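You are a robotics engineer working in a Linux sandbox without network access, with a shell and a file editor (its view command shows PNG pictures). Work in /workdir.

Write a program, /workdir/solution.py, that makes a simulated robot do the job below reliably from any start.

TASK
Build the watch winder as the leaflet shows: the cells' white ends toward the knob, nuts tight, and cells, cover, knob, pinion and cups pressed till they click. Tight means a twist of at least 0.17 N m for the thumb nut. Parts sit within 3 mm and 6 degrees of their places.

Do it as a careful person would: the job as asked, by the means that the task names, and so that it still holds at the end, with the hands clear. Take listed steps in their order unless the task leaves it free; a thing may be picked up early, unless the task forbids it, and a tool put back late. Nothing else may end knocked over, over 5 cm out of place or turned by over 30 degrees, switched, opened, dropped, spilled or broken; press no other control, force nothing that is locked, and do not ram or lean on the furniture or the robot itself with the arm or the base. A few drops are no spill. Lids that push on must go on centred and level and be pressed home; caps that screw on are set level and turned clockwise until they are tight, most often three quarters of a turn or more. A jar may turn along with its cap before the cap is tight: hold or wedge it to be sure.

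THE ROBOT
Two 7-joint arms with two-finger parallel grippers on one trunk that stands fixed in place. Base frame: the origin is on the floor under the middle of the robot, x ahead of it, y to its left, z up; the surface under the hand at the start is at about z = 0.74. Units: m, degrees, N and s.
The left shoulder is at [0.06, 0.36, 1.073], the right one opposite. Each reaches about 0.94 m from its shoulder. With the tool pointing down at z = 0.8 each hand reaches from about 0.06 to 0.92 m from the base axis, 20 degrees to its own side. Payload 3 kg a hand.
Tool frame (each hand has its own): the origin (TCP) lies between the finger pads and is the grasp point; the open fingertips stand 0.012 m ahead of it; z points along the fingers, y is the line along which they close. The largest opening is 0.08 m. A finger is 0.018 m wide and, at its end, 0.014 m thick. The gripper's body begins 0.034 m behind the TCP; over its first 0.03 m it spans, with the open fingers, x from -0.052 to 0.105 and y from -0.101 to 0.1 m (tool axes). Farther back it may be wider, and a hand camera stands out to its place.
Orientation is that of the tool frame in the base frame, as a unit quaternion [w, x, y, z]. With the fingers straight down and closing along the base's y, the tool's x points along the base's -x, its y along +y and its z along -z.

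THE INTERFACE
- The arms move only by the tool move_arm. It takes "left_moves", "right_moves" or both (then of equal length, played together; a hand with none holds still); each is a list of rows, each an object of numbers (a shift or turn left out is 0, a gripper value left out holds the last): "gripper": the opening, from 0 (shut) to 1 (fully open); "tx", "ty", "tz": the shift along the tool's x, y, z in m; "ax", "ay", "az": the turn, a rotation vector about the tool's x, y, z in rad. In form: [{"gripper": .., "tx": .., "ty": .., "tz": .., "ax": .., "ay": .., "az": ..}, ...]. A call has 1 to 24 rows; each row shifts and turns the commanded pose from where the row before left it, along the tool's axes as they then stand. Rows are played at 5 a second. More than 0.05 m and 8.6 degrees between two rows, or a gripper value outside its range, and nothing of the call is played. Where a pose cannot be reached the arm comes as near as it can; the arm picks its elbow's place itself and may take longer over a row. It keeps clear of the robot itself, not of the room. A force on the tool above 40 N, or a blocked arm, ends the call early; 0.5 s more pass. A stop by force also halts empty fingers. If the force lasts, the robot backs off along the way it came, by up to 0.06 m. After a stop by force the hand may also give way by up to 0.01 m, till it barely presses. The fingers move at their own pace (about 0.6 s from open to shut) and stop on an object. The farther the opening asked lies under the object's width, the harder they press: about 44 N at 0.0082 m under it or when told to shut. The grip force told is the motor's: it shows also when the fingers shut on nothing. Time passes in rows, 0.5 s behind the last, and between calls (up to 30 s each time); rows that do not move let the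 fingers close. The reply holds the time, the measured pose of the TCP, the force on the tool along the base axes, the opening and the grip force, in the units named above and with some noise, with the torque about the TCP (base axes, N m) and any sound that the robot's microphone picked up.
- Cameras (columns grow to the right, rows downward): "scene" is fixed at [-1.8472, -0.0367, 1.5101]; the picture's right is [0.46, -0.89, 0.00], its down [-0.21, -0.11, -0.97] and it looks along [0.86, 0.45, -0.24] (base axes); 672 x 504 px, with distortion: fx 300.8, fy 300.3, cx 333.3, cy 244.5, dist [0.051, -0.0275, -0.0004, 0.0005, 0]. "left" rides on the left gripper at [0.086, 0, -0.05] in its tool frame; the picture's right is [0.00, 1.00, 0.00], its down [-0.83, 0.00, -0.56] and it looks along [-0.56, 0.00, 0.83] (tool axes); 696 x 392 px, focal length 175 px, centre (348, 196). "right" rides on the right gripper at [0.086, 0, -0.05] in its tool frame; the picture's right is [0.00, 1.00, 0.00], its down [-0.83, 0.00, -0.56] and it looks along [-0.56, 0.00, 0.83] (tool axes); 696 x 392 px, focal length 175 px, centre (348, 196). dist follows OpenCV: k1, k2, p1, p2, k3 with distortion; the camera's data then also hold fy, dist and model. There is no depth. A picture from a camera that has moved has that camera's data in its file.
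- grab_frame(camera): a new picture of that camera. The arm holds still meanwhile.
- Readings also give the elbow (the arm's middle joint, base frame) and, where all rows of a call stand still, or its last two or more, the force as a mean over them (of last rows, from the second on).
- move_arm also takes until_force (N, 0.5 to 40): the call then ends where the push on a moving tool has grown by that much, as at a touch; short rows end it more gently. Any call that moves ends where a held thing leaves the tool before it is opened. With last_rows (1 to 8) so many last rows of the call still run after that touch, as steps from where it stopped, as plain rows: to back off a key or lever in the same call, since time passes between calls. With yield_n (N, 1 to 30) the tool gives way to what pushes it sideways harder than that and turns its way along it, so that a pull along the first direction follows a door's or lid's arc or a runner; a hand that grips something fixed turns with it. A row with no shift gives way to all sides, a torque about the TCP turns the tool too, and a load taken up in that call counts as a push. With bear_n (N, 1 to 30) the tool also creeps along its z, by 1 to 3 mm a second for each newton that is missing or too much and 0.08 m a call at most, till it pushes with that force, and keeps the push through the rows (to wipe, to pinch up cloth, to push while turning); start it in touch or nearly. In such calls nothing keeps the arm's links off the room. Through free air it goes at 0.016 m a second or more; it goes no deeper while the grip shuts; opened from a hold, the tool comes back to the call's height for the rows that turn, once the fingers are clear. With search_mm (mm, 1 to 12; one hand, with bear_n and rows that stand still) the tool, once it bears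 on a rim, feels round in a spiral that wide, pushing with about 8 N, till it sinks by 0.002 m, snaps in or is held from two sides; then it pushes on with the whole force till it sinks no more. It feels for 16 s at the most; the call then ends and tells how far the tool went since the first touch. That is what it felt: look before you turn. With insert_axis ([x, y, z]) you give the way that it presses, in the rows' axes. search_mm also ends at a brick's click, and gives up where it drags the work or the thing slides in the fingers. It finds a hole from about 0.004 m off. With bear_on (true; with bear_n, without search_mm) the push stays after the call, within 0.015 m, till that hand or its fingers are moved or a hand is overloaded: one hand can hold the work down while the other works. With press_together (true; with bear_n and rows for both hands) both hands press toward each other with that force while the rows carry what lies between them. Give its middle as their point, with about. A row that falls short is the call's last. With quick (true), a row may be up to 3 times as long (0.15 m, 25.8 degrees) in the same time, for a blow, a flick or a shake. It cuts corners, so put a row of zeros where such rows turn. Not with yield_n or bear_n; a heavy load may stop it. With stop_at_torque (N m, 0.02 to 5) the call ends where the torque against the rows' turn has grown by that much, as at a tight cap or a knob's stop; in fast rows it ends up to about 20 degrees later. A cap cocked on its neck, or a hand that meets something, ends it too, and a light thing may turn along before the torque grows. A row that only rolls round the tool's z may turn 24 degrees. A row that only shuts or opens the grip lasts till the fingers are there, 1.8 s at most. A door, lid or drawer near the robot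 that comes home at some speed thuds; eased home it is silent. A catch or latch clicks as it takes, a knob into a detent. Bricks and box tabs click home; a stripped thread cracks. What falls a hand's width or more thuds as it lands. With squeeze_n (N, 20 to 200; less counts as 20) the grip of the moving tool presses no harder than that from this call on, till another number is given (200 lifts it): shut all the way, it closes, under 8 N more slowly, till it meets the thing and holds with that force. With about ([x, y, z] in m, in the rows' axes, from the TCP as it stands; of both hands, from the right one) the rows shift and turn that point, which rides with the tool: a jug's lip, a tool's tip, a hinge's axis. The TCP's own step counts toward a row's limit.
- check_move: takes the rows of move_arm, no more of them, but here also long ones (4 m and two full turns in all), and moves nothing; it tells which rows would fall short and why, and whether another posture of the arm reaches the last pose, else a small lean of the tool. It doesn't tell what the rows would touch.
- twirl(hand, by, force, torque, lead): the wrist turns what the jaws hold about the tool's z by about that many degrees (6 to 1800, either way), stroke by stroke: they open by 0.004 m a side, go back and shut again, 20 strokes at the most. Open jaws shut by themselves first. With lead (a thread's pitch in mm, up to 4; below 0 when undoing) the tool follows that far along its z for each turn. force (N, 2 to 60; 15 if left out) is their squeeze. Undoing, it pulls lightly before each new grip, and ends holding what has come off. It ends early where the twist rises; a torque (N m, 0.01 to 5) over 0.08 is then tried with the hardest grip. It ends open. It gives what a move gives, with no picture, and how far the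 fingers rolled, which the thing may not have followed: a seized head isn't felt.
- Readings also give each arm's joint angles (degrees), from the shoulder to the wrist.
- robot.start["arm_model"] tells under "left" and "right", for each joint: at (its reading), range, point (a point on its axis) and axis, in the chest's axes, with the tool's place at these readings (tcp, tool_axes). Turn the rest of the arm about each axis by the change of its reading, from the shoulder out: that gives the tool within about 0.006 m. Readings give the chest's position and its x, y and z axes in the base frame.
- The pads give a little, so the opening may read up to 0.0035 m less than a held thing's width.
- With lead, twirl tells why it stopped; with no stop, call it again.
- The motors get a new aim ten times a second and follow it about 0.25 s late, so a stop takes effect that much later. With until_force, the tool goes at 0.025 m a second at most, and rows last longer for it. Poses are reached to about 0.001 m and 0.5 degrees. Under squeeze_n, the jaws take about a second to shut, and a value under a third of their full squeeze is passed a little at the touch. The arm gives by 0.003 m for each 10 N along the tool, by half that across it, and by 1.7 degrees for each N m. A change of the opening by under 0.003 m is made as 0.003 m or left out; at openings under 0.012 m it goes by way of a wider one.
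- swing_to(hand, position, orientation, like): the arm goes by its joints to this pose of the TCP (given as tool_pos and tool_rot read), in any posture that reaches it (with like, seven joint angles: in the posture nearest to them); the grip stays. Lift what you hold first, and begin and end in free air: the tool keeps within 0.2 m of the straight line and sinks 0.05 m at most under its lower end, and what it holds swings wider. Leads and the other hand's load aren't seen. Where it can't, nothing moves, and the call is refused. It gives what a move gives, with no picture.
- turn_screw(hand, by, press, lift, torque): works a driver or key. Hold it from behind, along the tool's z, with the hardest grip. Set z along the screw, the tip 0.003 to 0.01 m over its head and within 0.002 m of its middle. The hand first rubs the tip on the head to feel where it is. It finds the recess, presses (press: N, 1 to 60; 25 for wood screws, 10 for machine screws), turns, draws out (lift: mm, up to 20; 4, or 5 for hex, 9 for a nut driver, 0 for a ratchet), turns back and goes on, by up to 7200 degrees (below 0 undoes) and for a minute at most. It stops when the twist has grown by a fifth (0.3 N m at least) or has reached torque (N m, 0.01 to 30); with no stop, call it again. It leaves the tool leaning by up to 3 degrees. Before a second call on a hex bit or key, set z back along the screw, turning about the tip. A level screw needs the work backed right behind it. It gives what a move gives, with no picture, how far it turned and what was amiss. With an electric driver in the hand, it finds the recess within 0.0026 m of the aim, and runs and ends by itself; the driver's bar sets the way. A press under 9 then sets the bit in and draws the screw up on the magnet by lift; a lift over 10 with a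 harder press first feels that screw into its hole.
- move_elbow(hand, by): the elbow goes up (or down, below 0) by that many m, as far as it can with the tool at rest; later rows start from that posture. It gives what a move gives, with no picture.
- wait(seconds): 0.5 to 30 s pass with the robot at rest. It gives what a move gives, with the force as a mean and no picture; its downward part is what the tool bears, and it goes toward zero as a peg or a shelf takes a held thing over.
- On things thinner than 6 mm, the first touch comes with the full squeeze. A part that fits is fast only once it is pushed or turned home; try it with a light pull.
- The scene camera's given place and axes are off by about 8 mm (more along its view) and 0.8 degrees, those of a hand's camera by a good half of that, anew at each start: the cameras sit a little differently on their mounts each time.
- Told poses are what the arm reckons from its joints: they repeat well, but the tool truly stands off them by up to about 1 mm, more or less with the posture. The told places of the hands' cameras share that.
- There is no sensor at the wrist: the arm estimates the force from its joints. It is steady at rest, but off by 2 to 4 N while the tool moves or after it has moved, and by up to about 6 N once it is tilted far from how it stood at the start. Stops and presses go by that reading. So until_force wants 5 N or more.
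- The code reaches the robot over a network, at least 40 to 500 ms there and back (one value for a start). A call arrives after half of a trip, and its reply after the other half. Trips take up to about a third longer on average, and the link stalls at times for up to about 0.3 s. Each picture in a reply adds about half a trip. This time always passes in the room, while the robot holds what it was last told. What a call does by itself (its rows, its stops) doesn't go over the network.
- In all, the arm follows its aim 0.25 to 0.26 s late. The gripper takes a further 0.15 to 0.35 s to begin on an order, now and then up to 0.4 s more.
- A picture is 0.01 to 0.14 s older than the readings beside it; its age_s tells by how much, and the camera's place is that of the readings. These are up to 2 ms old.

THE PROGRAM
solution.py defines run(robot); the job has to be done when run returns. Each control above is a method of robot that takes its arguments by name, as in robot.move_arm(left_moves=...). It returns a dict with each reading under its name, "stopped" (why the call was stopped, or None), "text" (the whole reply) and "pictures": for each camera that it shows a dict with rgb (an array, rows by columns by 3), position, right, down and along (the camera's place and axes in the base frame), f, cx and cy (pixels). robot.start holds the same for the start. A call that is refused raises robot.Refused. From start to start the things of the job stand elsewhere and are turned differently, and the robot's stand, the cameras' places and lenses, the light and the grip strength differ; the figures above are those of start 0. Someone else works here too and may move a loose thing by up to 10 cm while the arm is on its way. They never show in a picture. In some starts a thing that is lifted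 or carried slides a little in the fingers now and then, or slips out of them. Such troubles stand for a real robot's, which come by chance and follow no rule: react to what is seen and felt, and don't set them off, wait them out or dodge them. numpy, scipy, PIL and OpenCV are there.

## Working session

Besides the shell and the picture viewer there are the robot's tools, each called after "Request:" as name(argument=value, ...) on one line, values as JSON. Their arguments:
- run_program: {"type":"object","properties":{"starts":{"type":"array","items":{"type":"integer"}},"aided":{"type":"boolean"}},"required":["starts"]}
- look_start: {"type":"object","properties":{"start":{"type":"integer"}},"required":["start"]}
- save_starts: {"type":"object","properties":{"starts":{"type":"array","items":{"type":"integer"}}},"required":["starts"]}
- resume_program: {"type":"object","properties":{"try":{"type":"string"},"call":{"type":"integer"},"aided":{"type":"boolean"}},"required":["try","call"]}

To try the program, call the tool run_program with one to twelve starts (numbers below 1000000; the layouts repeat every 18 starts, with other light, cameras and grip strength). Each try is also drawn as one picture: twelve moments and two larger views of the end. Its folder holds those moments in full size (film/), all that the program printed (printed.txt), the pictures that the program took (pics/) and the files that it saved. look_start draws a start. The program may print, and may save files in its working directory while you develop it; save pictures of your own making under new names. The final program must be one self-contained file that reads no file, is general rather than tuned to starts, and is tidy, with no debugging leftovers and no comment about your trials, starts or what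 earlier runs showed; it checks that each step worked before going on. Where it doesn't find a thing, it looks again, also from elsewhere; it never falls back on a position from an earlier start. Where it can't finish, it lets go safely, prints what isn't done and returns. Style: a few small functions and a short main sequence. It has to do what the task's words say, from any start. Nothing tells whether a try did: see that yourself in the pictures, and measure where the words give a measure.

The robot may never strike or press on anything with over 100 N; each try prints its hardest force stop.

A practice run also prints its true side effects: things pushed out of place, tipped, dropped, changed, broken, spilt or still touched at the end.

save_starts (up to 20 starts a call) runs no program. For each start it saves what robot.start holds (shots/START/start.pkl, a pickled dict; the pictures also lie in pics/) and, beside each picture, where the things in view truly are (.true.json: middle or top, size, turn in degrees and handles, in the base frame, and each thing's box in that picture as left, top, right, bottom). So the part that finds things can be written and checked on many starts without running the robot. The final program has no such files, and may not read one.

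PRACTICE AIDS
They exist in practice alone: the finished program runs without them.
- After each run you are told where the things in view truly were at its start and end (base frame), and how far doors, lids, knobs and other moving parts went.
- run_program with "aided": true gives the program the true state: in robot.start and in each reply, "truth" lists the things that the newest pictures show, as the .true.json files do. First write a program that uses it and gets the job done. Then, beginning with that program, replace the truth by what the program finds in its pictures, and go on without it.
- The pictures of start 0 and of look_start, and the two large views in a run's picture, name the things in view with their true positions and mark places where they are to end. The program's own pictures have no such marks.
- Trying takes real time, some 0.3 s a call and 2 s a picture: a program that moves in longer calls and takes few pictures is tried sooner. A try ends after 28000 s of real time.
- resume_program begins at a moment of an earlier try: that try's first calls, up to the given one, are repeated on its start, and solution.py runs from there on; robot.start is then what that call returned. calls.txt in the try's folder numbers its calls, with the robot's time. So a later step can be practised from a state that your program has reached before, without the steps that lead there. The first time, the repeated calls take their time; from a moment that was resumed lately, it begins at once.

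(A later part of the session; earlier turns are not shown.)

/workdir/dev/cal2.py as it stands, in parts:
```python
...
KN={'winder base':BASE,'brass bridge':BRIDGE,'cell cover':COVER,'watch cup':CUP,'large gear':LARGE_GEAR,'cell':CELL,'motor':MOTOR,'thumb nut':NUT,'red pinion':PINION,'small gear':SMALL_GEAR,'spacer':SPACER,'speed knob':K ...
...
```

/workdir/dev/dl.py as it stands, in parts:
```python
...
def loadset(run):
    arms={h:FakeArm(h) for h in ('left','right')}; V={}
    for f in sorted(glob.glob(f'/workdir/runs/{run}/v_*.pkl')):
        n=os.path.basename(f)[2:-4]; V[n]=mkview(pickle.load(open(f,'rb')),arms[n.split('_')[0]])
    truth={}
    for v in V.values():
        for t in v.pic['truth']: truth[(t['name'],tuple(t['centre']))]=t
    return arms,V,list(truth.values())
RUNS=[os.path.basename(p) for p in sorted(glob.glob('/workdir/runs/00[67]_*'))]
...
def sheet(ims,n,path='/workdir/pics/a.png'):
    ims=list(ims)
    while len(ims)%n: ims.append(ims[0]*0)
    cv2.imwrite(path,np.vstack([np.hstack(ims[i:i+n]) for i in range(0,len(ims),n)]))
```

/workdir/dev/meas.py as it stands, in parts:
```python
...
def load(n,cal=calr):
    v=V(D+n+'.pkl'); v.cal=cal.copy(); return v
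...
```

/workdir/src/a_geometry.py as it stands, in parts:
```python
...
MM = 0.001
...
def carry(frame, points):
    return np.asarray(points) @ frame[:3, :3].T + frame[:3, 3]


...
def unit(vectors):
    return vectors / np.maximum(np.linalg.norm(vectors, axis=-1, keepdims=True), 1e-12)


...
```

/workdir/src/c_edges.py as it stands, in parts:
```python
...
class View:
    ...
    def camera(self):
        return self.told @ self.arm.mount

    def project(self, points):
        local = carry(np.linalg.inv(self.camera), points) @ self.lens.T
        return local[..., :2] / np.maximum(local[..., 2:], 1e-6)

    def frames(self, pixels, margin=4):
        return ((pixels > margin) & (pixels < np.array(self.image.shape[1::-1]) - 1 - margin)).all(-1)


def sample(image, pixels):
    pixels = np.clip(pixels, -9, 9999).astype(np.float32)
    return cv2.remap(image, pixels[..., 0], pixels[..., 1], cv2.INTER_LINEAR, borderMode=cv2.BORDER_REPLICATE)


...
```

```bash
cd /workdir && cat dev/x0.py dev/x2.py dev/dl.py dev/cal2.py dev/build.sh dev/col.py
```

```text
import pickle
np.set_printoptions(precision=2,suppress=True,linewidth=200)
TRUTH={}
def note_truth(reply):
    d={}
    for t in reply.get('truth') or []: d.setdefault(t['name'],[]).append(t)
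    TRUTH.update(d)
def snap(arm,name):
    rep=arm.robot.grab_frame(camera=arm.name); note_truth(rep); pic=dict(rep['pictures'][arm.name])
    pic.update(tool_pos=arm.tool[:3,3],tool_R=arm.tool[:3,:3],truth=rep.get('truth'),grip=arm.opening)
    pickle.dump(pic,open(f'v_{arm.name}_{name}.pkl','wb')); cv2.imwrite(f'v_{arm.name}_{name}.png',pic['rgb'][:,:,::-1])
    return View(pic,arm)
def aimcam(arm,c,yaw,pitch,d):
    R=pose(yaw=yaw)[:3,:3]@Rotation.from_euler('y',pitch,degrees=True).as_matrix()@DOWN
    return pose(np.array(c)-R@np.array([-0.563,0,0.826])*d-R@np.array([0.086,0,-0.05]),turn=R)
def park(arm): arm.move(raised(arm.tool,0.98-arm.tool[2,3])); arm.move(hand_pose((0.42,0.42*arm.side,1.0),0))
def calib(arm,b):
    sh=arm.shoulder[:2]; d=b[:2,3]-sh; r=np.linalg.norm(d); c=sh+d*min(1,0.74/r); az=arm.azimuth(b[:3,3]); u=d/r; vs=[]
    arm.move(hand_pose([*c,0.97],az))
    for k,y in enumerate([-90,0,90]): arm.move(hand_pose([*c,0.89],az+y)); vs.append(snap(arm,f'c{k}'))
    arm.move(hand_pose([*(c-u*0.08),0.87],az)); vs.append(snap(arm,'c3'))
    arm.move(hand_pose([*(c-u*0.05),0.89],az,25*np.array([-u[1],u[0],0]))); vs.append(snap(arm,'c4'))
    base=Thing(BASE,b.copy())
    a=refine([base],vs,(5,5,3,0.2,0.2,3),reaches=(10,6,3,2,1.5),mount_play=(5,5,5,1,1,1))
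    print(arm.name,'cal',a,base.pose[:3,3]*1000,yaw_of(base.pose),repr(arm.mount.round(6).tolist()))
    return base
def tpose(t): return pose([*t['centre'][:2],t['foot_top_z'][0]],t['yaw'])
MR=np.array([[0.999963, 0.004404, 0.007426, 5.7e-05], [-0.004443, 0.999977, 0.005147, -0.000505], [-0.007403, -0.00518, 0.999959, 0.002964], [0.0, 0.0, 0.0, 1.0]])
ML=np.array([[0.999966, 0.00726, -0.003943, -0.000714], [-0.00728, 0.999961, -0.005055, -0.00242], [0.003907, 0.005084, 0.999979, -0.00359], [0.0, 0.0, 0.0, 1.0]])
def pstr(T): return np.r_[T[:3,3]*1000,Rotation.from_matrix(T[:3,:3]).as_euler('xyz',degrees=True)]
import re
def extra(arm):
    return ' | '.join(l for l in arm.text.split('\n') if not re.match(r'(left|right|clock|chest)',l)).replace('the force on the tool changed by as much as was asked; the commanded pose now lies on the row\'s line, as far along as the tool got','TOUCH')[:400]
def say(arm,what,ref):
    d=np.linalg.inv(ref)@arm.tool
    print(f'  {what}: d',(arm.tool[:3,3]-ref[:3,3])*1000,'F',arm.force.round(0),'w %.1f'%(arm.opening*1000),extra(arm))
N=[0]
SEATED=[]
def pick(arm,kind,p,yaw,h,w,force=200,name=None):
    t=Thing(kind,p.copy()); c=t.pose[:3,3]; g=hand_pose(c+[0,0,h*MM],yaw)
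    arm.move(raised(arm.tool,max(0,0.90-arm.tool[2,3])))
    top=hand_pose((*c[:2],0.90),yaw); arm.move(top@pose((-0.086,0,0)),opening=0.08)
    arm.move(hand_pose((*c[:2],0.82),yaw)@pose((-0.086,0,0))); v1=arm.look()
    arm.move(hand_pose((*c[:2],0.82),yaw)); v2=arm.look()
    a=refine([t],[v1,v2],(2,2,1,0.01,0.01,2 if kind in(CELL,COVER,MOTOR,BRIDGE) else 0.01))
    print(kind.name,'fit',round(a,2),pstr(np.linalg.inv(p)@t.pose))
    t.pose[2,3]=p[2,3]
    if kind in(CELL,COVER,MOTOR,BRIDGE): yaw+=wrap(yaw_of(t.pose)-yaw_of(p))
    g=hand_pose(t.pose[:3,3]+[0,0,h*MM],yaw)
    arm.move(raised(g,0.03),opening=(w+10)*MM); arm.move(raised(g,0.004),step=0.01,until_force=8); arm.settle(g)
    arm.grip(0,force); say(arm,'grip',g)
    held=np.linalg.inv(arm.tool)@t.pose; held[1,3]=0
    if kind in(CELL,COVER,MOTOR,BRIDGE): held[:3,:3]=np.round(held[:3,:3])
    arm.move(raised(arm.tool,0.02),step=0.01); arm.move(raised(arm.tool,0.90-arm.tool[2,3]))
    return held
def place(arm,base,kind,held,xyz,yaw,entry,press,w,off=(0,0)):
    """yaw: tool yaw relative to base"""
    def goal():
        g=hand_pose((0,0,0),yaw_of(base.pose)+yaw); g[:3,3]=carry(base.pose,(np.array(xyz)+[*off,0])*MM)-g[:3,:3]@held[:3,3]; return g
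    g=goal(); arm.move(raised(g,0.90-g[2,3])); arm.move(raised(g,(entry+12)*MM)); N[0]+=1
    v=snap(arm,f'{N[0]}_over'); old=base.pose.copy(); a=refine([base],[v],(2,2,0.3,0.01,0.01,1),[Thing(kind,arm.tool@held)]+[Thing(k,base.pose@pose(np.array(p)*MM)) for k,p in SEATED])
    t=Thing(kind,arm.tool@held); b=refine([t],[v],(1,1,0.3,0.3,0.3,1))
    print('  base',round(a,2),pstr(np.linalg.inv(old)@base.pose),'inhand',round(b,2),pstr(np.linalg.inv(arm.tool@held)@t.pose))
    g=goal(); arm.settle(raised(g,(entry+3)*MM)); say(arm,'above',g)
    arm.move(raised(g,-0.004),step=0.002,until_force=6); say(arm,'touch',g)
    return g
def press(arm,g,n,rows=6,**kw):
    arm.play([{}]*rows,bear_n=n,**kw); say(arm,f'bear{n}{kw}',g)
def release(arm,g,w):
    arm.grip((w+6)*MM); say(arm,'open',g); arm.move(raised(arm.tool,0.03),step=0.01); N[0]+=1; snap(arm,f'{N[0]}_done')
def tell(name,base):
    print(end='')
    for t in TRUTH.get(name,[]):
        q=carry(np.linalg.inv(base.pose),[*t['centre'][:2],t['foot_top_z'][0]])*1000
        if abs(q[:2]).max()<130: print('  TRUE',name,q[:2].round(1),[round(z*1000-740) for z in t['foot_top_z']],'yaw',round(wrap(t['yaw']-yaw_of(base.pose))),'tilt',t['tilt'])
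def setup(robot):
    L,R=Arm(robot,'left',1),Arm(robot,'right',-1); note_truth(robot.start); L.mount,R.mount=ML,MR
    return L,R,Thing(BASE,pose((0.5099,-0.11465,0.7402),91.45))
def choose(arm,base,p,xyz,opts=(0,180),rel=None):
    """returns pick yaw, place yaw rel. base"""
    best=None
    for d in opts:
        py=yaw_of(p)+d if rel is None else arm.azimuth(p[:3,3])-45*arm.side
        c=max(abs(arm.wrist_turn(hand_pose(p[:3,3],py))),abs(arm.wrist_turn(hand_pose(carry(base.pose,np.array(xyz)*MM),yaw_of(base.pose)+d))))
        if best is None or c<best[0]: best=(c,py,d)
    return best[1:]
def do(arm,base,kind,p,h,w,xyz,entry,opts=(0,180),force=200,off=(0,0)):
    py,d=choose(arm,base,p,xyz,opts,None if kind in(CELL,COVER,MOTOR,BRIDGE,WATCH) else 1)
    held=pick(arm,kind,p,py,h,w,force)
    g=place(arm,base,kind,held,xyz,d,entry,0,w,off); SEATED.append((kind,xyz)); return g
LOG=open('log.txt','w'); CALLS=[0]
_read=Arm.read
def read2(self,reply):
    _read(self,reply); self.joints=np.array(reply[f'{self.name}_joint angles']); self.elbow=np.array(reply[f'{self.name}_elbow'])
    LOG.write(f"{reply['clock']:.1f} {self.name[0]} {(self.tool[:3,3]*1000).round(1)} yaw {yaw_of(self.tool[:3,:3]@DOWN):.1f} j {self.joints.round(0)} el {(self.elbow*1000).round(0)} F {self.force.round(0)} w {self.opening*1000:.1f} {self.stopped} {extra(self)}\n"); LOG.flush()
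Arm.read=read2
import time
def run(robot):
    L,R,base=setup(robot); c=R.tool[:3,3].copy(); mid=R.azimuth(c)+45; t0=time.time(); base.pose=pose((0.5103,-0.1156,0.7402),91.9)
    SEATED.extend([(COVER,(0,-38,22)),(KNOB,(86,-38,22)),(LARGE_GEAR,(52,20,36)),(LARGE_GEAR,(-52,20,36)),(SPACER,(98,20,22)),(SPACER,(-98,20,22)),(BRIDGE,(0,20,51)),(NUT,(-98,20,57)),(NUT,(98,20,57))])
    def call(what,rows,**kw):
        rep=robot.move_arm(right_moves=rows,**kw); R.read(rep)
        print(f'{what}',((R.tool[:3,3]-c)*1000).round(1),R.force.round(0),rep['right_ft_torque'][2],'w %.1f'%(R.opening*1000),R.squeeze,extra(R)[:60],rep['clock'],round(time.time()-t0),end=' ')
    def truth(): snap(R,'a'); print([(t['centre'][2],t['yaw']) for t in TRUTH['thumb nut'][:1]+TRUTH['winder base']])
    a=float(np.radians(23.9))
    R.grip(0.030); R.settle(hand_pose((*c[:2],R.tool[2,3]),mid-130))
    for k in range(8):
        call('stroke',[dict(az=-a)]*11+[dict(gripper=0)]+[dict(az=a,tz=23.9/360*MM)]*11+[dict(gripper=0.375)],squeeze_n=200); print()
        R.move(hand_pose((*c[:2],c[2]-(k+1)*0.7*MM),mid-130))
    truth()
    call('back',[dict(az=-a)]*11+[dict(gripper=0)]+[{}]*3,squeeze_n=200); print()
    for k in range(6): call('hard',[dict(az=a/2)]*(3 if k<4 else 5)+[{}]*3); truth()
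    R.read(robot.twirl(hand='right',by=120,force=60,torque=0.25,lead=1.0)); say(R,'twirl',pose(c)); truth()
    R.grip(0.034)
    R.move(raised(R.tool,0.03),step=0.01); R.move(raised(R.tool,0.05))
    g=do(R,base,CUP,pose((0.44,-0.439,0.74)),24,58,(52,20,59),10); press(R,g,28,10); release(R,g,58); tell('watch cup',base)
    g=do(R,base,WATCH,pose((0.636,-0.096,0.74),-66),39,44,(52,20,69),18); press(R,g,6,6); release(R,g,44); tell('silver watch',base)
import glob,pickle,types,json,time,os
import numpy as np
np.set_printoptions(precision=2,suppress=True,linewidth=220)
SRC=''.join(open(f).read() for f in sorted(glob.glob('/workdir/src/*.py')))
exec(compile(SRC,'SRC','exec'),globals())
class FakeArm:
    def __init__(s,name): s.name=name; s.mount=np.eye(4)
def mkview(pic,arm):
    arm.tool=pose(pic['tool_pos'],turn=pic['tool_R']); arm.opening=pic['grip']; v=View(pic,arm); v.pic=pic; return v
def loadset(run):
    arms={h:FakeArm(h) for h in ('left','right')}; V={}
    for f in sorted(glob.glob(f'/workdir/runs/{run}/v_*.pkl')):
        n=os.path.basename(f)[2:-4]; V[n]=mkview(pickle.load(open(f,'rb')),arms[n.split('_')[0]])
    truth={}
    for v in V.values():
        for t in v.pic['truth']: truth[(t['name'],tuple(t['centre']))]=t
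    return arms,V,list(truth.values())
RUNS=[os.path.basename(p) for p in sorted(glob.glob('/workdir/runs/00[67]_*'))]
def mstr(m): return np.r_[m[:3,3]*1000,Rotation.from_matrix(m[:3,:3]).as_rotvec(degrees=True)]
def pstr(T): return np.r_[T[:3,3]*1000,Rotation.from_matrix(T[:3,:3]).as_euler('xyz',degrees=True)]
def overlay(view,things,blockers=(),sz=380,pad=6):
    P=[outline(t,view,blockers)[1] for t in things]; uv=np.vstack(P)
    if len(uv)==0: return np.zeros((sz,sz,3),np.uint8)
    c=(uv.min(0)+uv.max(0))/2; r=(uv.max(0)-uv.min(0)).max()/2+pad; k=sz/(2*r)
    M=np.array([[k,0,sz/2-k*c[0]],[0,k,sz/2-k*c[1]]])
    im=cv2.warpAffine(view.image[...,::-1].astype(np.uint8),M,(sz,sz),flags=cv2.INTER_CUBIC)
    for q in uv@M[:,:2].T+M[:,2]: cv2.circle(im,(int(q[0]*16),int(q[1]*16)),10,(0,255,0),-1,cv2.LINE_AA,4)
    return im
def sheet(ims,n,path='/workdir/pics/a.png'):
    ims=list(ims)
    while len(ims)%n: ims.append(ims[0]*0)
    cv2.imwrite(path,np.vstack([np.hstack(ims[i:i+n]) for i in range(0,len(ims),n)]))
from dl import *
KN={'winder base':BASE,'brass bridge':BRIDGE,'cell cover':COVER,'watch cup':CUP,'large gear':LARGE_GEAR,'cell':CELL,'motor':MOTOR,'thumb nut':NUT,'red pinion':PINION,'small gear':SMALL_GEAR,'spacer':SPACER,'speed knob':KNOB,'gold watch':WATCH,'silver watch':WATCH}
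def tthings(truth,names): return [Thing(KN[t['name']],pose([*t['centre'][:2],t['foot_top_z'][0]],t['yaw'])) for t in truth if t['name'] in names]
if __name__=='__main__':
  M={}
  for run in RUNS:
    arms,V,truth=loadset(run)
    for h in arms:
        t0=time.time(); T=tthings(truth,['winder base','brass bridge','cell cover','watch cup']); P0=[t.pose.copy() for t in T]
        vs=[V[f'{h}_c{k}'] for k in range(5)]
        a=refine(T,vs,(3,3,0.01,0.01,0.01,3),T,reaches=(10,6,3,2,1.5),mount_play=(5,5,5,1,1,1))
        b=T[[t.kind for t in T].index(BASE)]; ind=[]
        for v in vs:
            c=Thing(BASE,b.pose.copy()); refine([c],[v],(2,2,2,0.1,0.1,1)); ind.append(pstr(np.linalg.inv(b.pose)@c.pose)[[0,1,2,5]])
        print(run[4:],h[0],round(a,2),mstr(arms[h].mount),(b.pose[:2,3]*1000).round(1),'mean dz',np.mean(ind,0)[2].round(2),'spread',np.std(ind,0),round(time.time()-t0,1))
        M[run,h]=arms[h].mount
  pickle.dump(M,open('mounts.pkl','wb'))
#!/bin/sh
# build.sh [extra files]: solution.py = src + extras
cd /workdir && cat src/*.py "$@" > solution.py && python3 -c "import ast;ast.parse(open('/workdir/solution.py').read())" && wc -l solution.py
from cal2 import *
M=pickle.load(open('mounts.pkl','rb'))
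def ring(r,z,n=12): a=np.arange(n)*2*np.pi/n; return np.c_[r*np.cos(a),r*np.sin(a),np.full(n,z)]
SP={'base':('winder base',[(x,y,22) for x in(-80,-30,30,75) for y in(-10,45)]),'bridge':('brass bridge',[(x,y,6) for x in(-80,-38,38,80) for y in(-8,8)]),
'cover':('cell cover',[(x,y,21) for x in(-50,-20,20,50) for y in(-7,7)]),'cup':('watch cup',ring(15,12)),'lgear':('large gear',ring(17,5)),'green':('cell',[(x,0,12) for x in(-15,-5,5)]),'cellw':('cell',[(18,0,12)]),
'motor':('motor',ring(6.5,25)),'nut':('thumb nut',ring(7.5,13)),'pinion':('red pinion',ring(4,13)),'sgear':('small gear',ring(4.3,12)),'spacer':('spacer',ring(6,29)),'hole':('spacer',[(0,0,29)]),'knob':('speed knob',ring(6,16)),
'gdial':('gold watch',ring(9,37)),'sdial':('silver watch',ring(9,37)),'cushion':('gold watch',[(24,0,22),(-24,0,22)]),'rest':('cell rest',[(x,0,8) for x in(-50,-20,20,50)])}
def tablecol(v):
    g=np.array([(x,y,0.74) for x in np.arange(0.45,0.75,0.02) for y in np.arange(-0.55,0.5,0.02)]); px=v.project(g); ok=v.frames(px)&(px[:,1]<250)
    return np.median(sample(v.image,px[ok][None])[0],0)
D={k:[] for k in [*SP,'table']}
for run in RUNS:
    arms,V,truth=loadset(run)
    for h in arms: arms[h].mount=M[run,h]
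    for n,v in V.items():
        tc=tablecol(v); eye=v.camera[:3,3]
        g=np.array([(x,y,0.74) for x in np.arange(0.5,0.68,0.03) for y in np.arange(-0.55,0.5,0.05)]); px=v.project(g); ok=v.frames(px,20)&(px[:,1]<240)&(np.linalg.norm(g[:,:2]-eye[:2],axis=1)<0.25)
        ok&=np.array([min(np.linalg.norm(p[:2]-t['centre'][:2])-t['size'][0]/2 for t in truth)>0.04 for p in g])
        if ok.any(): D['table']+=[np.r_[c,tc] for c in sample(v.image,px[ok][None])[0]]
        for k,(name,pts) in SP.items():
            for t in v.pic['truth']:
                if t['name']!=name: continue
                p=carry(pose([*t['centre'][:2],t['foot_top_z'][0]],t['yaw']),np.array(pts)*MM); px=v.project(p)
                if v.frames(px,10).all() and not v.hand.hides(p,eye).any() and np.linalg.norm(p[0,:2]-eye[:2])<0.9*(eye[2]-0.74):
                    D[k].append(np.r_[np.median(sample(v.image,px[None])[0],0),tc])
pickle.dump(D,open('col.pkl','wb'))
import colorsys
im=np.full((900,1500,3),255,np.uint8); names=list(D)
for i,k in enumerate(names):
    a=np.array(D[k])
    if not len(a): continue
    l=np.log(a[:,:3]+8)-np.log(a[:,3:]+8); u,w,L=l[:,0]-l[:,1],l[:,1]-l[:,2],l.mean(1)
    print(f'{k:8s}',len(a),'r-g',np.percentile(u,[3,50,97]),'g-b',np.percentile(w,[3,50,97]),'L',np.percentile(L,[3,50,97]))
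    col=tuple(int(255*c) for c in colorsys.hsv_to_rgb(i*0.381%1,1,0.5+0.45*(i%2)))
    for j,(X,Y) in enumerate([(300+u*330,750-w*450),(1000+(u+w)*200,300-L*300)]):
        for x,y in zip(X[:300],Y[:300]): cv2.circle(im,(int(x),int(y)),2,col,-1)
        cv2.putText(im,k,(int(np.median(X)),int(np.median(Y))),0,0.6,(0,0,0),1,cv2.LINE_AA)
cv2.imwrite('/workdir/pics/a.png',im)
print(np.percentile(np.array(D['table'])[:,3:],[3,50,97],axis=0))
```

```bash
cd /workdir && ls runs | tail -50; ls runs/006_start0; python3 -c "
import pickle
p=pickle.load(open('runs/006_start0/v_left_s0.pkl','rb'))
print(p.keys()); 
for t in p['truth'][:3]: print(t)
"; head -60 truth_all.txt
```

```text
002_start16
003_start16
004_start16
005_start16
006_start0
006_start1
006_start2
006_start3
006_start4
006_start5
007_start10
007_start11
007_start13
007_start14
007_start17
007_start7
008_start16
009_start16
010_start16
011_start16
012_start16
013_start16
014_start16
015_start16
016_start16
017_start16
018_start16
019_start16
020_start16
021_start16
calls.txt
film
film.png
pics
printed.txt
solution.py
v_left_c0.pkl
v_left_c0.png
v_left_c1.pkl
v_left_c1.png
v_left_c2.pkl
v_left_c2.png
v_left_c3.pkl
v_left_c3.png
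v_left_c4.pkl
v_left_c4.png
v_left_s0.pkl
v_left_s0.png
v_left_s1.pkl
v_left_s1.png
v_left_s2.pkl
v_left_s2.png
v_left_s3.pkl
v_left_s3.png
v_right_c0.pkl
v_right_c0.png
v_right_c1.pkl
v_right_c1.png
v_right_c2.pkl
v_right_c2.png
v_right_c3.pkl
v_right_c3.png
v_right_c4.pkl
v_right_c4.png
v_right_s0.pkl
v_right_s0.png
v_right_s1.pkl
v_right_s1.png
v_right_s2.pkl
v_right_s2.png
v_right_s3.pkl
v_right_s3.png
dict_keys(['position', 'right', 'down', 'along', 'f', 'cx', 'cy', 'age_s', 'rgb', 'tool_pos', 'tool_R', 'truth', 'grip'])
{'name': 'winder base', 'centre': [0.734, -0.092, 0.775], 'size': [0.224, 0.11, 0.07], 'yaw': -3.0, 'tilt': 0, 'foot_top_z': [0.74, 0.81]}
{'name': 'motor', 'centre': [0.567, 0.404, 0.759], 'size': [0.02, 0.024, 0.038], 'yaw': -148.0, 'tilt': 0, 'foot_top_z': [0.74, 0.778]}
{'name': 'small gear', 'centre': [0.799, 0.18, 0.747], 'size': [0.019, 0.019, 0.013], 'yaw': 75.0, 'tilt': 0, 'foot_top_z': [0.74, 0.753]}
-- 0
   brass bridge [0.523, -0.037, 0.757] [0.216, 0.032, 0.006] -89.0 0 [0.754, 0.76] 
   cell [0.735, 0.134, 0.747] [0.05, 0.014, 0.014] -7.0 0 [0.74, 0.754] 
   cell [0.785, 0.374, 0.747] [0.05, 0.014, 0.014] -129.0 0 [0.74, 0.754] 
   cell cover [0.494, 0.376, 0.75] [0.125, 0.028, 0.021] 111.0 0 [0.74, 0.761] 
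   gold watch [0.724, -0.333, 0.758] [0.052, 0.052, 0.037] -140.0 0 [0.74, 0.777] 
   large gear [0.615, 0.145, 0.756] [0.047, 0.047, 0.032] 5.0 0 [0.74, 0.772] 
   large gear [0.861, 0.376, 0.756] [0.047, 0.047, 0.032] -44.0 0 [0.74, 0.772] 
   motor [0.567, 0.404, 0.759] [0.02, 0.024, 0.038] -148.0 0 [0.74, 0.778] 
   red pinion [0.725, 0.202, 0.747] [0.015, 0.015, 0.014] -119.0 0 [0.74, 0.754] 
   silver watch [0.789, -0.22, 0.758] [0.052, 0.052, 0.037] -177.0 0 [0.74, 0.777] 
   small gear [0.485, 0.216, 0.747] [0.019, 0.019, 0.013] 93.0 0 [0.74, 0.753] 
   small gear [0.799, 0.18, 0.747] [0.019, 0.019, 0.013] 75.0 0 [0.74, 0.753] 
   spacer [0.596, 0.209, 0.754] [0.016, 0.016, 0.029] -27.0 0 [0.74, 0.769] 
   spacer [0.665, 0.271, 0.754] [0.016, 0.016, 0.029] 48.0 0 [0.74, 0.769] 
   thumb nut [0.831, -0.283, 0.747] [0.024, 0.024, 0.013] -54.0 0 [0.74, 0.753] 
   winder base [0.734, -0.092, 0.775] [0.224, 0.11, 0.07] -3.0 0 [0.74, 0.81] 
-- 1
   brass bridge [0.535, -0.03, 0.757] [0.216, 0.032, 0.006] -90.0 0 [0.754, 0.76] 
   cell [0.54, 0.327, 0.747] [0.05, 0.014, 0.014] -11.0 0 [0.74, 0.754] 
   cell [0.679, 0.382, 0.747] [0.05, 0.014, 0.014] 10.0 0 [0.74, 0.754] 
   cell cover [0.706, 0.22, 0.75] [0.125, 0.028, 0.021] -73.0 0 [0.74, 0.761] 
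   gold watch [0.807, -0.05, 0.758] [0.052, 0.052, 0.037] 118.0 0 [0.74, 0.777] 
   large gear [0.512, 0.41, 0.756] [0.047, 0.047, 0.032] 129.0 0 [0.74, 0.772] 
   large gear [0.81, 0.112, 0.756] [0.047, 0.047, 0.032] 15.0 0 [0.74, 0.772] 
   motor [0.596, 0.284, 0.759] [0.02, 0.024, 0.038] -85.0 0 [0.74, 0.778] 
   red pinion [0.649, 0.278, 0.747] [0.015, 0.015, 0.014] 163.0 0 [0.74, 0.754] 
   silver watch [0.792, -0.252, 0.758] [0.052, 0.052, 0.037] -68.0 0 [0.74, 0.777] 
   small gear [0.576, 0.416, 0.747] [0.019, 0.019, 0.013] 31.0 0 [0.74, 0.753] 
   small gear [0.616, 0.157, 0.747] [0.019, 0.019, 0.013] 136.0 0 [0.74, 0.753] 
   spacer [0.477, 0.098, 0.754] [0.016, 0.016, 0.029] 154.0 0 [0.74, 0.769] 
   spacer [0.755, 0.121, 0.754] [0.016, 0.016, 0.029] -95.0 0 [0.74, 0.769] 
   thumb nut [0.831, -0.122, 0.747] [0.024, 0.024, 0.013] -52.0 0 [0.74, 0.753] 
   winder base [0.656, -0.024, 0.775] [0.224, 0.11, 0.07] -98.0 0 [0.74, 0.81] 
-- 2
   brass bridge [0.5, -0.075, 0.757] [0.216, 0.032, 0.006] -88.0 0 [0.754, 0.76] 
   cell [0.436, 0.067, 0.747] [0.05, 0.014, 0.014] 0.0 0 [0.74, 0.754] 
   cell [0.662, 0.291, 0.747] [0.05, 0.014, 0.014] 34.0 0 [0.74, 0.754] 
   cell cover [0.745, 0.234, 0.75] [0.125, 0.028, 0.021] 84.0 0 [0.74, 0.761] 
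   gold watch [0.664, -0.227, 0.758] [0.052, 0.052, 0.037] -22.0 0 [0.74, 0.777] 
   large gear [0.448, 0.282, 0.756] [0.047, 0.047, 0.032] 53.0 0 [0.74, 0.772] 
   large gear [0.758, 0.018, 0.756] [0.047, 0.047, 0.032] -153.0 0 [0.74, 0.772] 
   motor [0.438, 0.026, 0.759] [0.02, 0.024, 0.038] -161.0 0 [0.74, 0.778] 
   red pinion [0.584, 0.139, 0.747] [0.015, 0.015, 0.014] -163.0 0 [0.74, 0.754] 
   silver watch [0.497, -0.269, 0.758] [0.052, 0.052, 0.037] -152.0 0 [0.74, 0.777] 
   small gear [0.664, 0.472, 0.747] [0.019, 0.019, 0.013] 89.0 0 [0.74, 0.753] 
   small gear [0.673, 0.229, 0.747] [0.019, 0.019, 0.013] 69.0 0 [0.74, 0.753] 
   spacer [0.496, 0.406, 0.754] [0.016, 0.016, 0.029] 119.0 0 [0.74, 0.769] 
   spacer [0.629, 0.338, 0.754] [0.016, 0.016, 0.029] -25.0 0 [0.74, 0.769] 
   thumb nut [0.593, -0.301, 0.747] [0.024, 0.024, 0.013] 145.0 0 [0.74, 0.753] 
   winder base [0.612, -0.042, 0.775] [0.224, 0.11, 0.07] -84.0 0 [0.74, 0.81] 
-- 3
   brass bridge [0.373, -0.18, 0.757] [0.216, 0.032, 0.006] -86.0 0 [0.754, 0.76] 
   cell [0.468, -0.143, 0.747] [0.05, 0.014, 0.014] 171.0 0 [0.74, 0.754] 
   cell [0.735, 0.112, 0.747] [0.05, 0.014, 0.014] 111.0 0 [0.74, 0.754] 
   cell cover [0.382, 0.331, 0.75] [0.125, 0.028, 0.021] 138.0 0 [0.74, 0.761] 
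   gold watch [0.521, -0.576, 0.758] [0.052, 0.052, 0.037] 38.0 0 [0.74, 0.777] 
   large gear [0.391, 0.174, 0.756] [0.047, 0.047, 0.032] 19.0 0 [0.74, 0.772] 
   large gear [0.516, 0.031, 0.756] [0.047, 0.047, 0.032] -19.0 0 [0.74, 0.772] 
   motor [0.318, -0.014, 0.759] [0.02, 0.024, 0.038] 167.0 0 [0.74, 0.778] 
```

View /workdir/start0/pics/000_left.png

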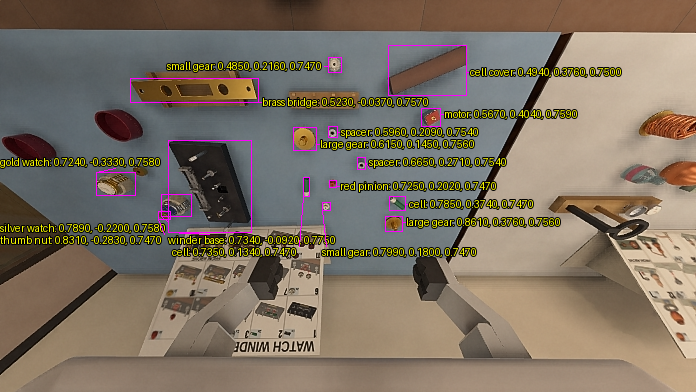

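```bash
cd /workdir/dev && cat > s1.py <<'EOF'
from cal2 import *
import sys
M=pickle.load(open('mounts.pkl','rb'))
run=sys.argv[1]
arms,V,truth=loadset(run)
sheet([V[f'{h}_s{k}'].image[...,::-1].astype(np.uint8) for k in range(4) for h in('right','left')],2)
print(sorted(set(t['name'] for t in truth)),len(truth))
for t in truth:
    if t['name'] not in KN: print(t)
EOF
python3 s1.py 007_start14
```

```text
['brass bridge', 'cell', 'cell cover', 'gold watch', 'large gear', 'motor', 'red pinion', 'silver watch', 'small gear', 'spacer', 'thumb nut', 'winder base'] 16
```

View /workdir/pics/a.png

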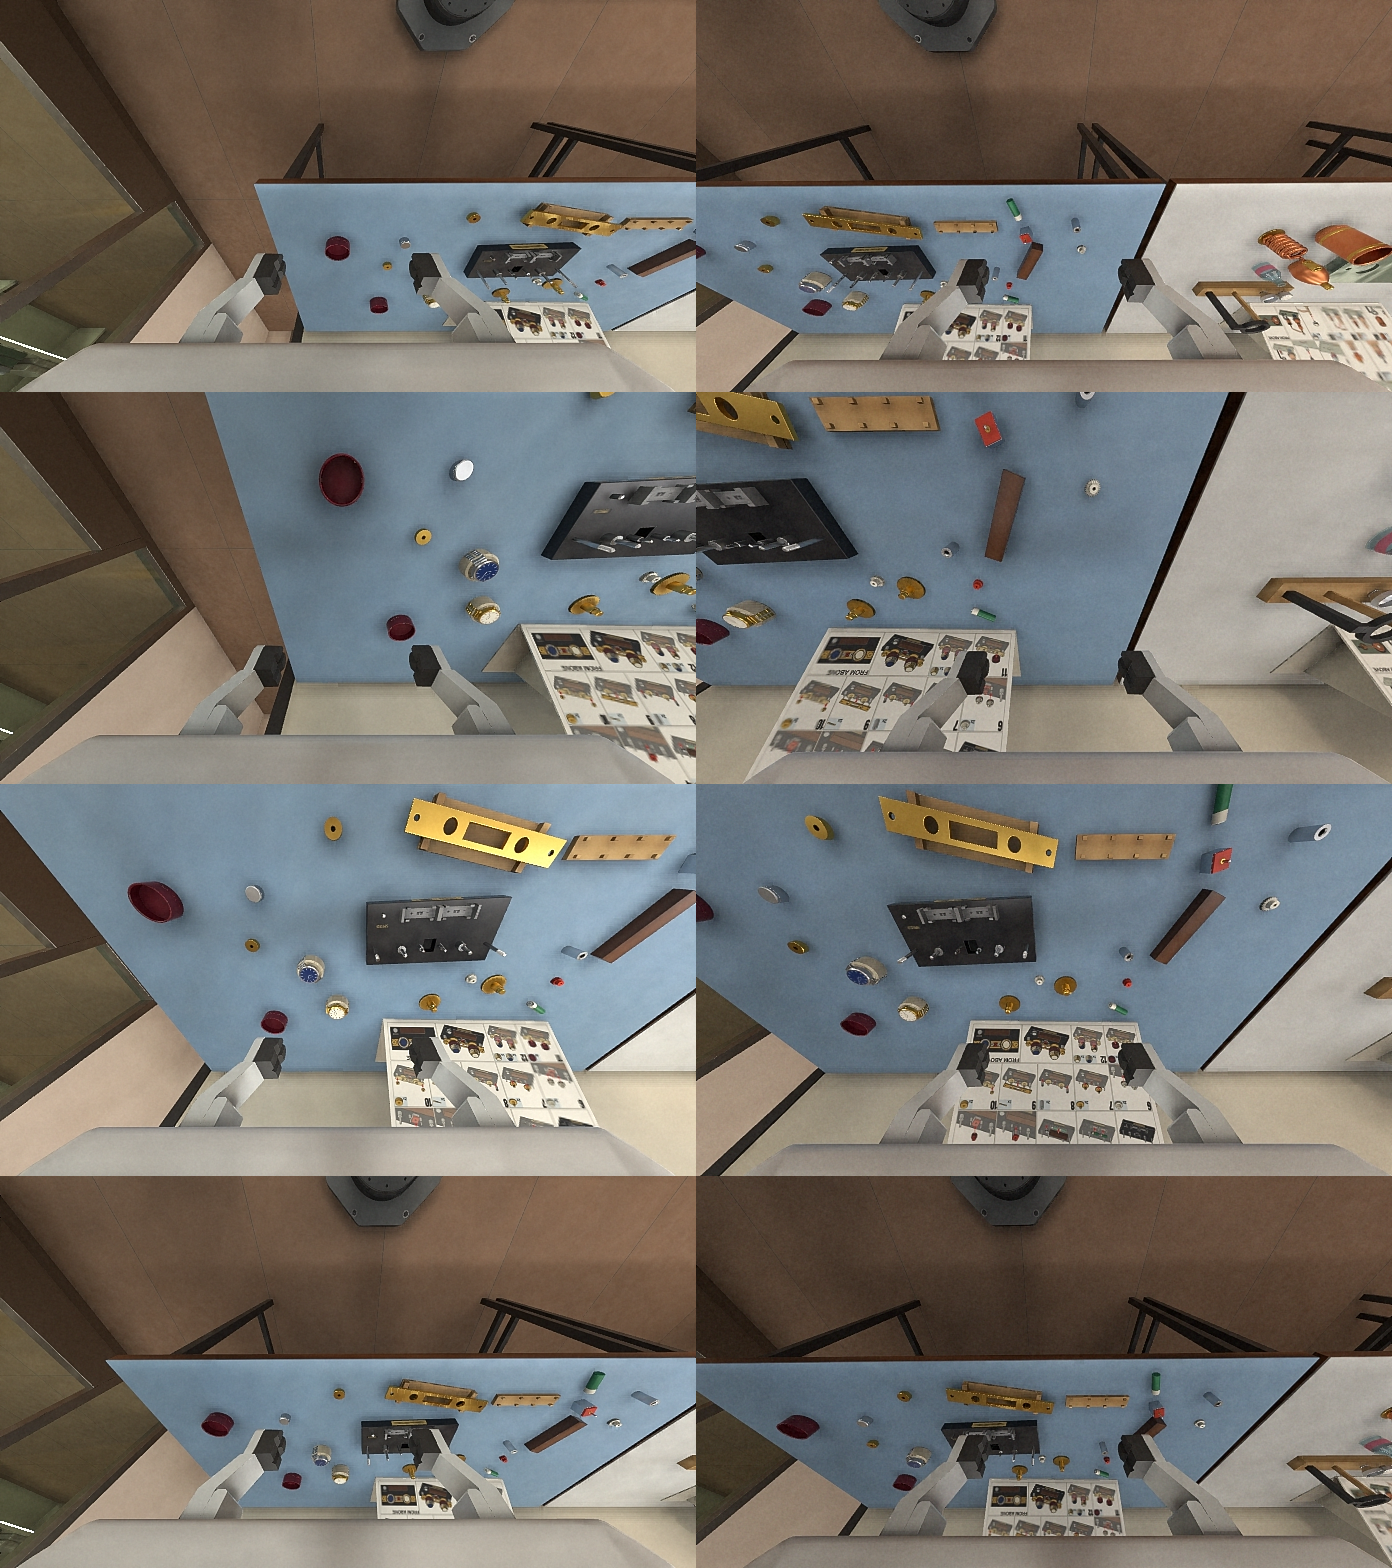

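```bash
cd /workdir/dev && cat > s2.py <<'EOF'
from cal2 import *
import sys
M=pickle.load(open('mounts.pkl','rb'))
def homog(v,z,x0,y0,res):
    P=v.lens@np.linalg.inv(v.camera)[:3]
    return P@np.array([[res,0,x0],[0,res,y0],[0,0,z],[0,0,1]])
def weight(v):
    h,w=v.image.shape[:2]; uv=np.stack([*np.meshgrid(np.arange(w),np.arange(h)),np.ones((h,w))],-1)
    rays=unit(uv@np.linalg.inv(v.lens).T@v.camera[:3,:3].T); W=np.clip(-rays[...,2],0,1)**6/(v.camera[2,3]-0.74)**2
    m=np.ones((h,w),np.uint8)
    for s in v.hand.kind.solids[1:]:
        cv2.fillConvexPoly(m,cv2.convexHull(v.project(carry(v.hand.pose,s.corners)).astype(np.int32)),0)
    m[335:]=0
    return (W*m).astype(np.float32)
ims=[]
for run in sys.argv[1:]:
    arms,V,truth=loadset(run)
    for h in arms: arms[h].mount=M[run,h]
    S=0;T=1e-6
    for n,v in V.items():
        if '_s' not in n: continue
        W=weight(v); H=homog(v,0.755,0.26,-0.66,0.0015)
        a=cv2.warpPerspective(np.dstack([v.image*W[...,None],W]),H,(500,840),flags=cv2.INTER_LINEAR|cv2.WARP_INVERSE_MAP)
        S=S+a[...,:3]; T=T+a[...,3:]
    ims.append((S/T)[...,::-1].astype(np.uint8))
sheet(ims,3)
EOF
python3 s2.py 007_start14 007_start17 006_start3
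```

```text
(no output)
```

View /workdir/pics/a.png

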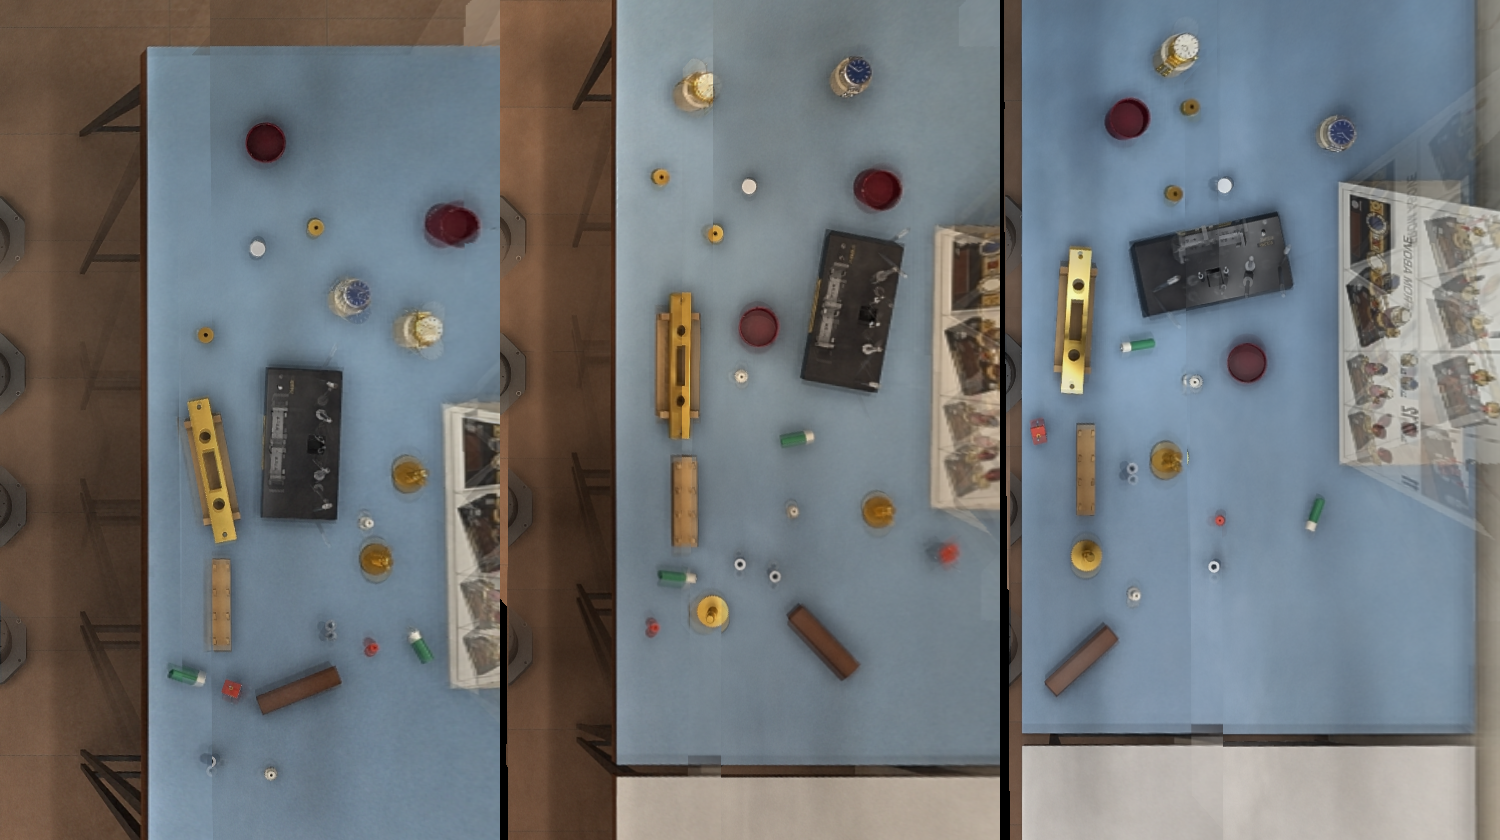

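```bash
cd /workdir/dev && cat > s3.py <<'EOF'
from cal2 import *
import sys
M=pickle.load(open('mounts.pkl','rb'))
CELL_SIZE=1.5*MM
def rect(v,z,origin,shape):
    plane=np.array([[CELL_SIZE,0,origin[0]],[0,CELL_SIZE,origin[1]],[0,0,z],[0,0,1]])
    return v.lens@np.linalg.inv(v.camera)[:3]@plane
def weight(v):
    h,w=v.image.shape[:2]; uv=np.stack([*np.meshgrid(np.arange(w),np.arange(h)),np.ones((h,w))],-1)
    rays=unit(uv@np.linalg.inv(v.lens).T@v.camera[:3,:3].T); W=np.clip(-rays[...,2],0,1)**10/(v.camera[2,3]-0.74)**2
    m=np.ones((h,w),np.uint8)
    for s in v.hand.kind.solids[1:]:
        cv2.fillConvexPoly(m,cv2.convexHull(v.project(carry(v.hand.pose,s.corners)).astype(np.int32)),0)
    m[335:]=0
    return (W*m).astype(np.float32)
def tint(v):
    g=np.array([(x,y,0.74) for x in np.arange(0.5,0.9,0.01) for y in np.arange(-0.55,0.5,0.01)]); px=v.project(g)
    W=weight(v); ok=sample(W,px[None])[0]*v.frames(px)
    sel=np.argsort(-ok)[:1500]
    l=np.log(v.image+8); l=l-np.median(sample(l,px[sel][None])[0],0)
    t=l@np.array([[1,0,1/3],[-1,1,1/3],[0,-1,1/3]],np.float32)
    return np.dstack([t*W[...,None],W])
def top(views,z,origin=(0.26,-0.66),shape=(500,840)):
    S=sum(cv2.warpPerspective(v.tint,rect(v,z,origin,shape),shape,flags=cv2.INTER_LINEAR|cv2.WARP_INVERSE_MAP) for v in views)
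    return S[...,:3]/(S[...,3:]+1e-9)
def load(run,keys='s'):
    arms,V,truth=loadset(run)
    for h in arms: arms[h].mount=M[run,h]
    vs=[v for n,v in V.items() if n.split('_')[1][0] in keys]
    for v in vs: v.tint=tint(v)
    return vs,truth
if __name__=='__main__':
  rows={k:[] for k in ['spacer','small gear','red pinion','motor','thumb nut','gold watch','silver watch']}
  Z={'spacer':29,'small gear':9,'red pinion':10,'motor':25,'thumb nut':13,'gold watch':37,'silver watch':37}
  for run in RUNS:
    vs,truth=load(run)
    for k in rows:
        for t in [t for t in truth if t['name']==k][:1]:
            a=top(vs,0.74+Z[k]*MM,np.array(t['centre'][:2])-20*CELL_SIZE,(41,41))
            l=np.stack([a[...,2]+(2*a[...,0]+a[...,1])/3,a[...,2]+(-a[...,0]+a[...,1])/3,a[...,2]-(a[...,0]+2*a[...,1])/3],-1)
            rows[k].append(cv2.resize(np.clip(np.exp(l)*120,0,255).astype(np.uint8)[...,::-1],None,fx=3,fy=3,interpolation=cv2.INTER_NEAREST))
  for k in rows:
    while len(rows[k])<12: rows[k].append(rows['spacer'][0]*0)
  sheet(sum(rows.values(),[]),12)
EOF
python3 s3.py
```

```text
(no output)
```

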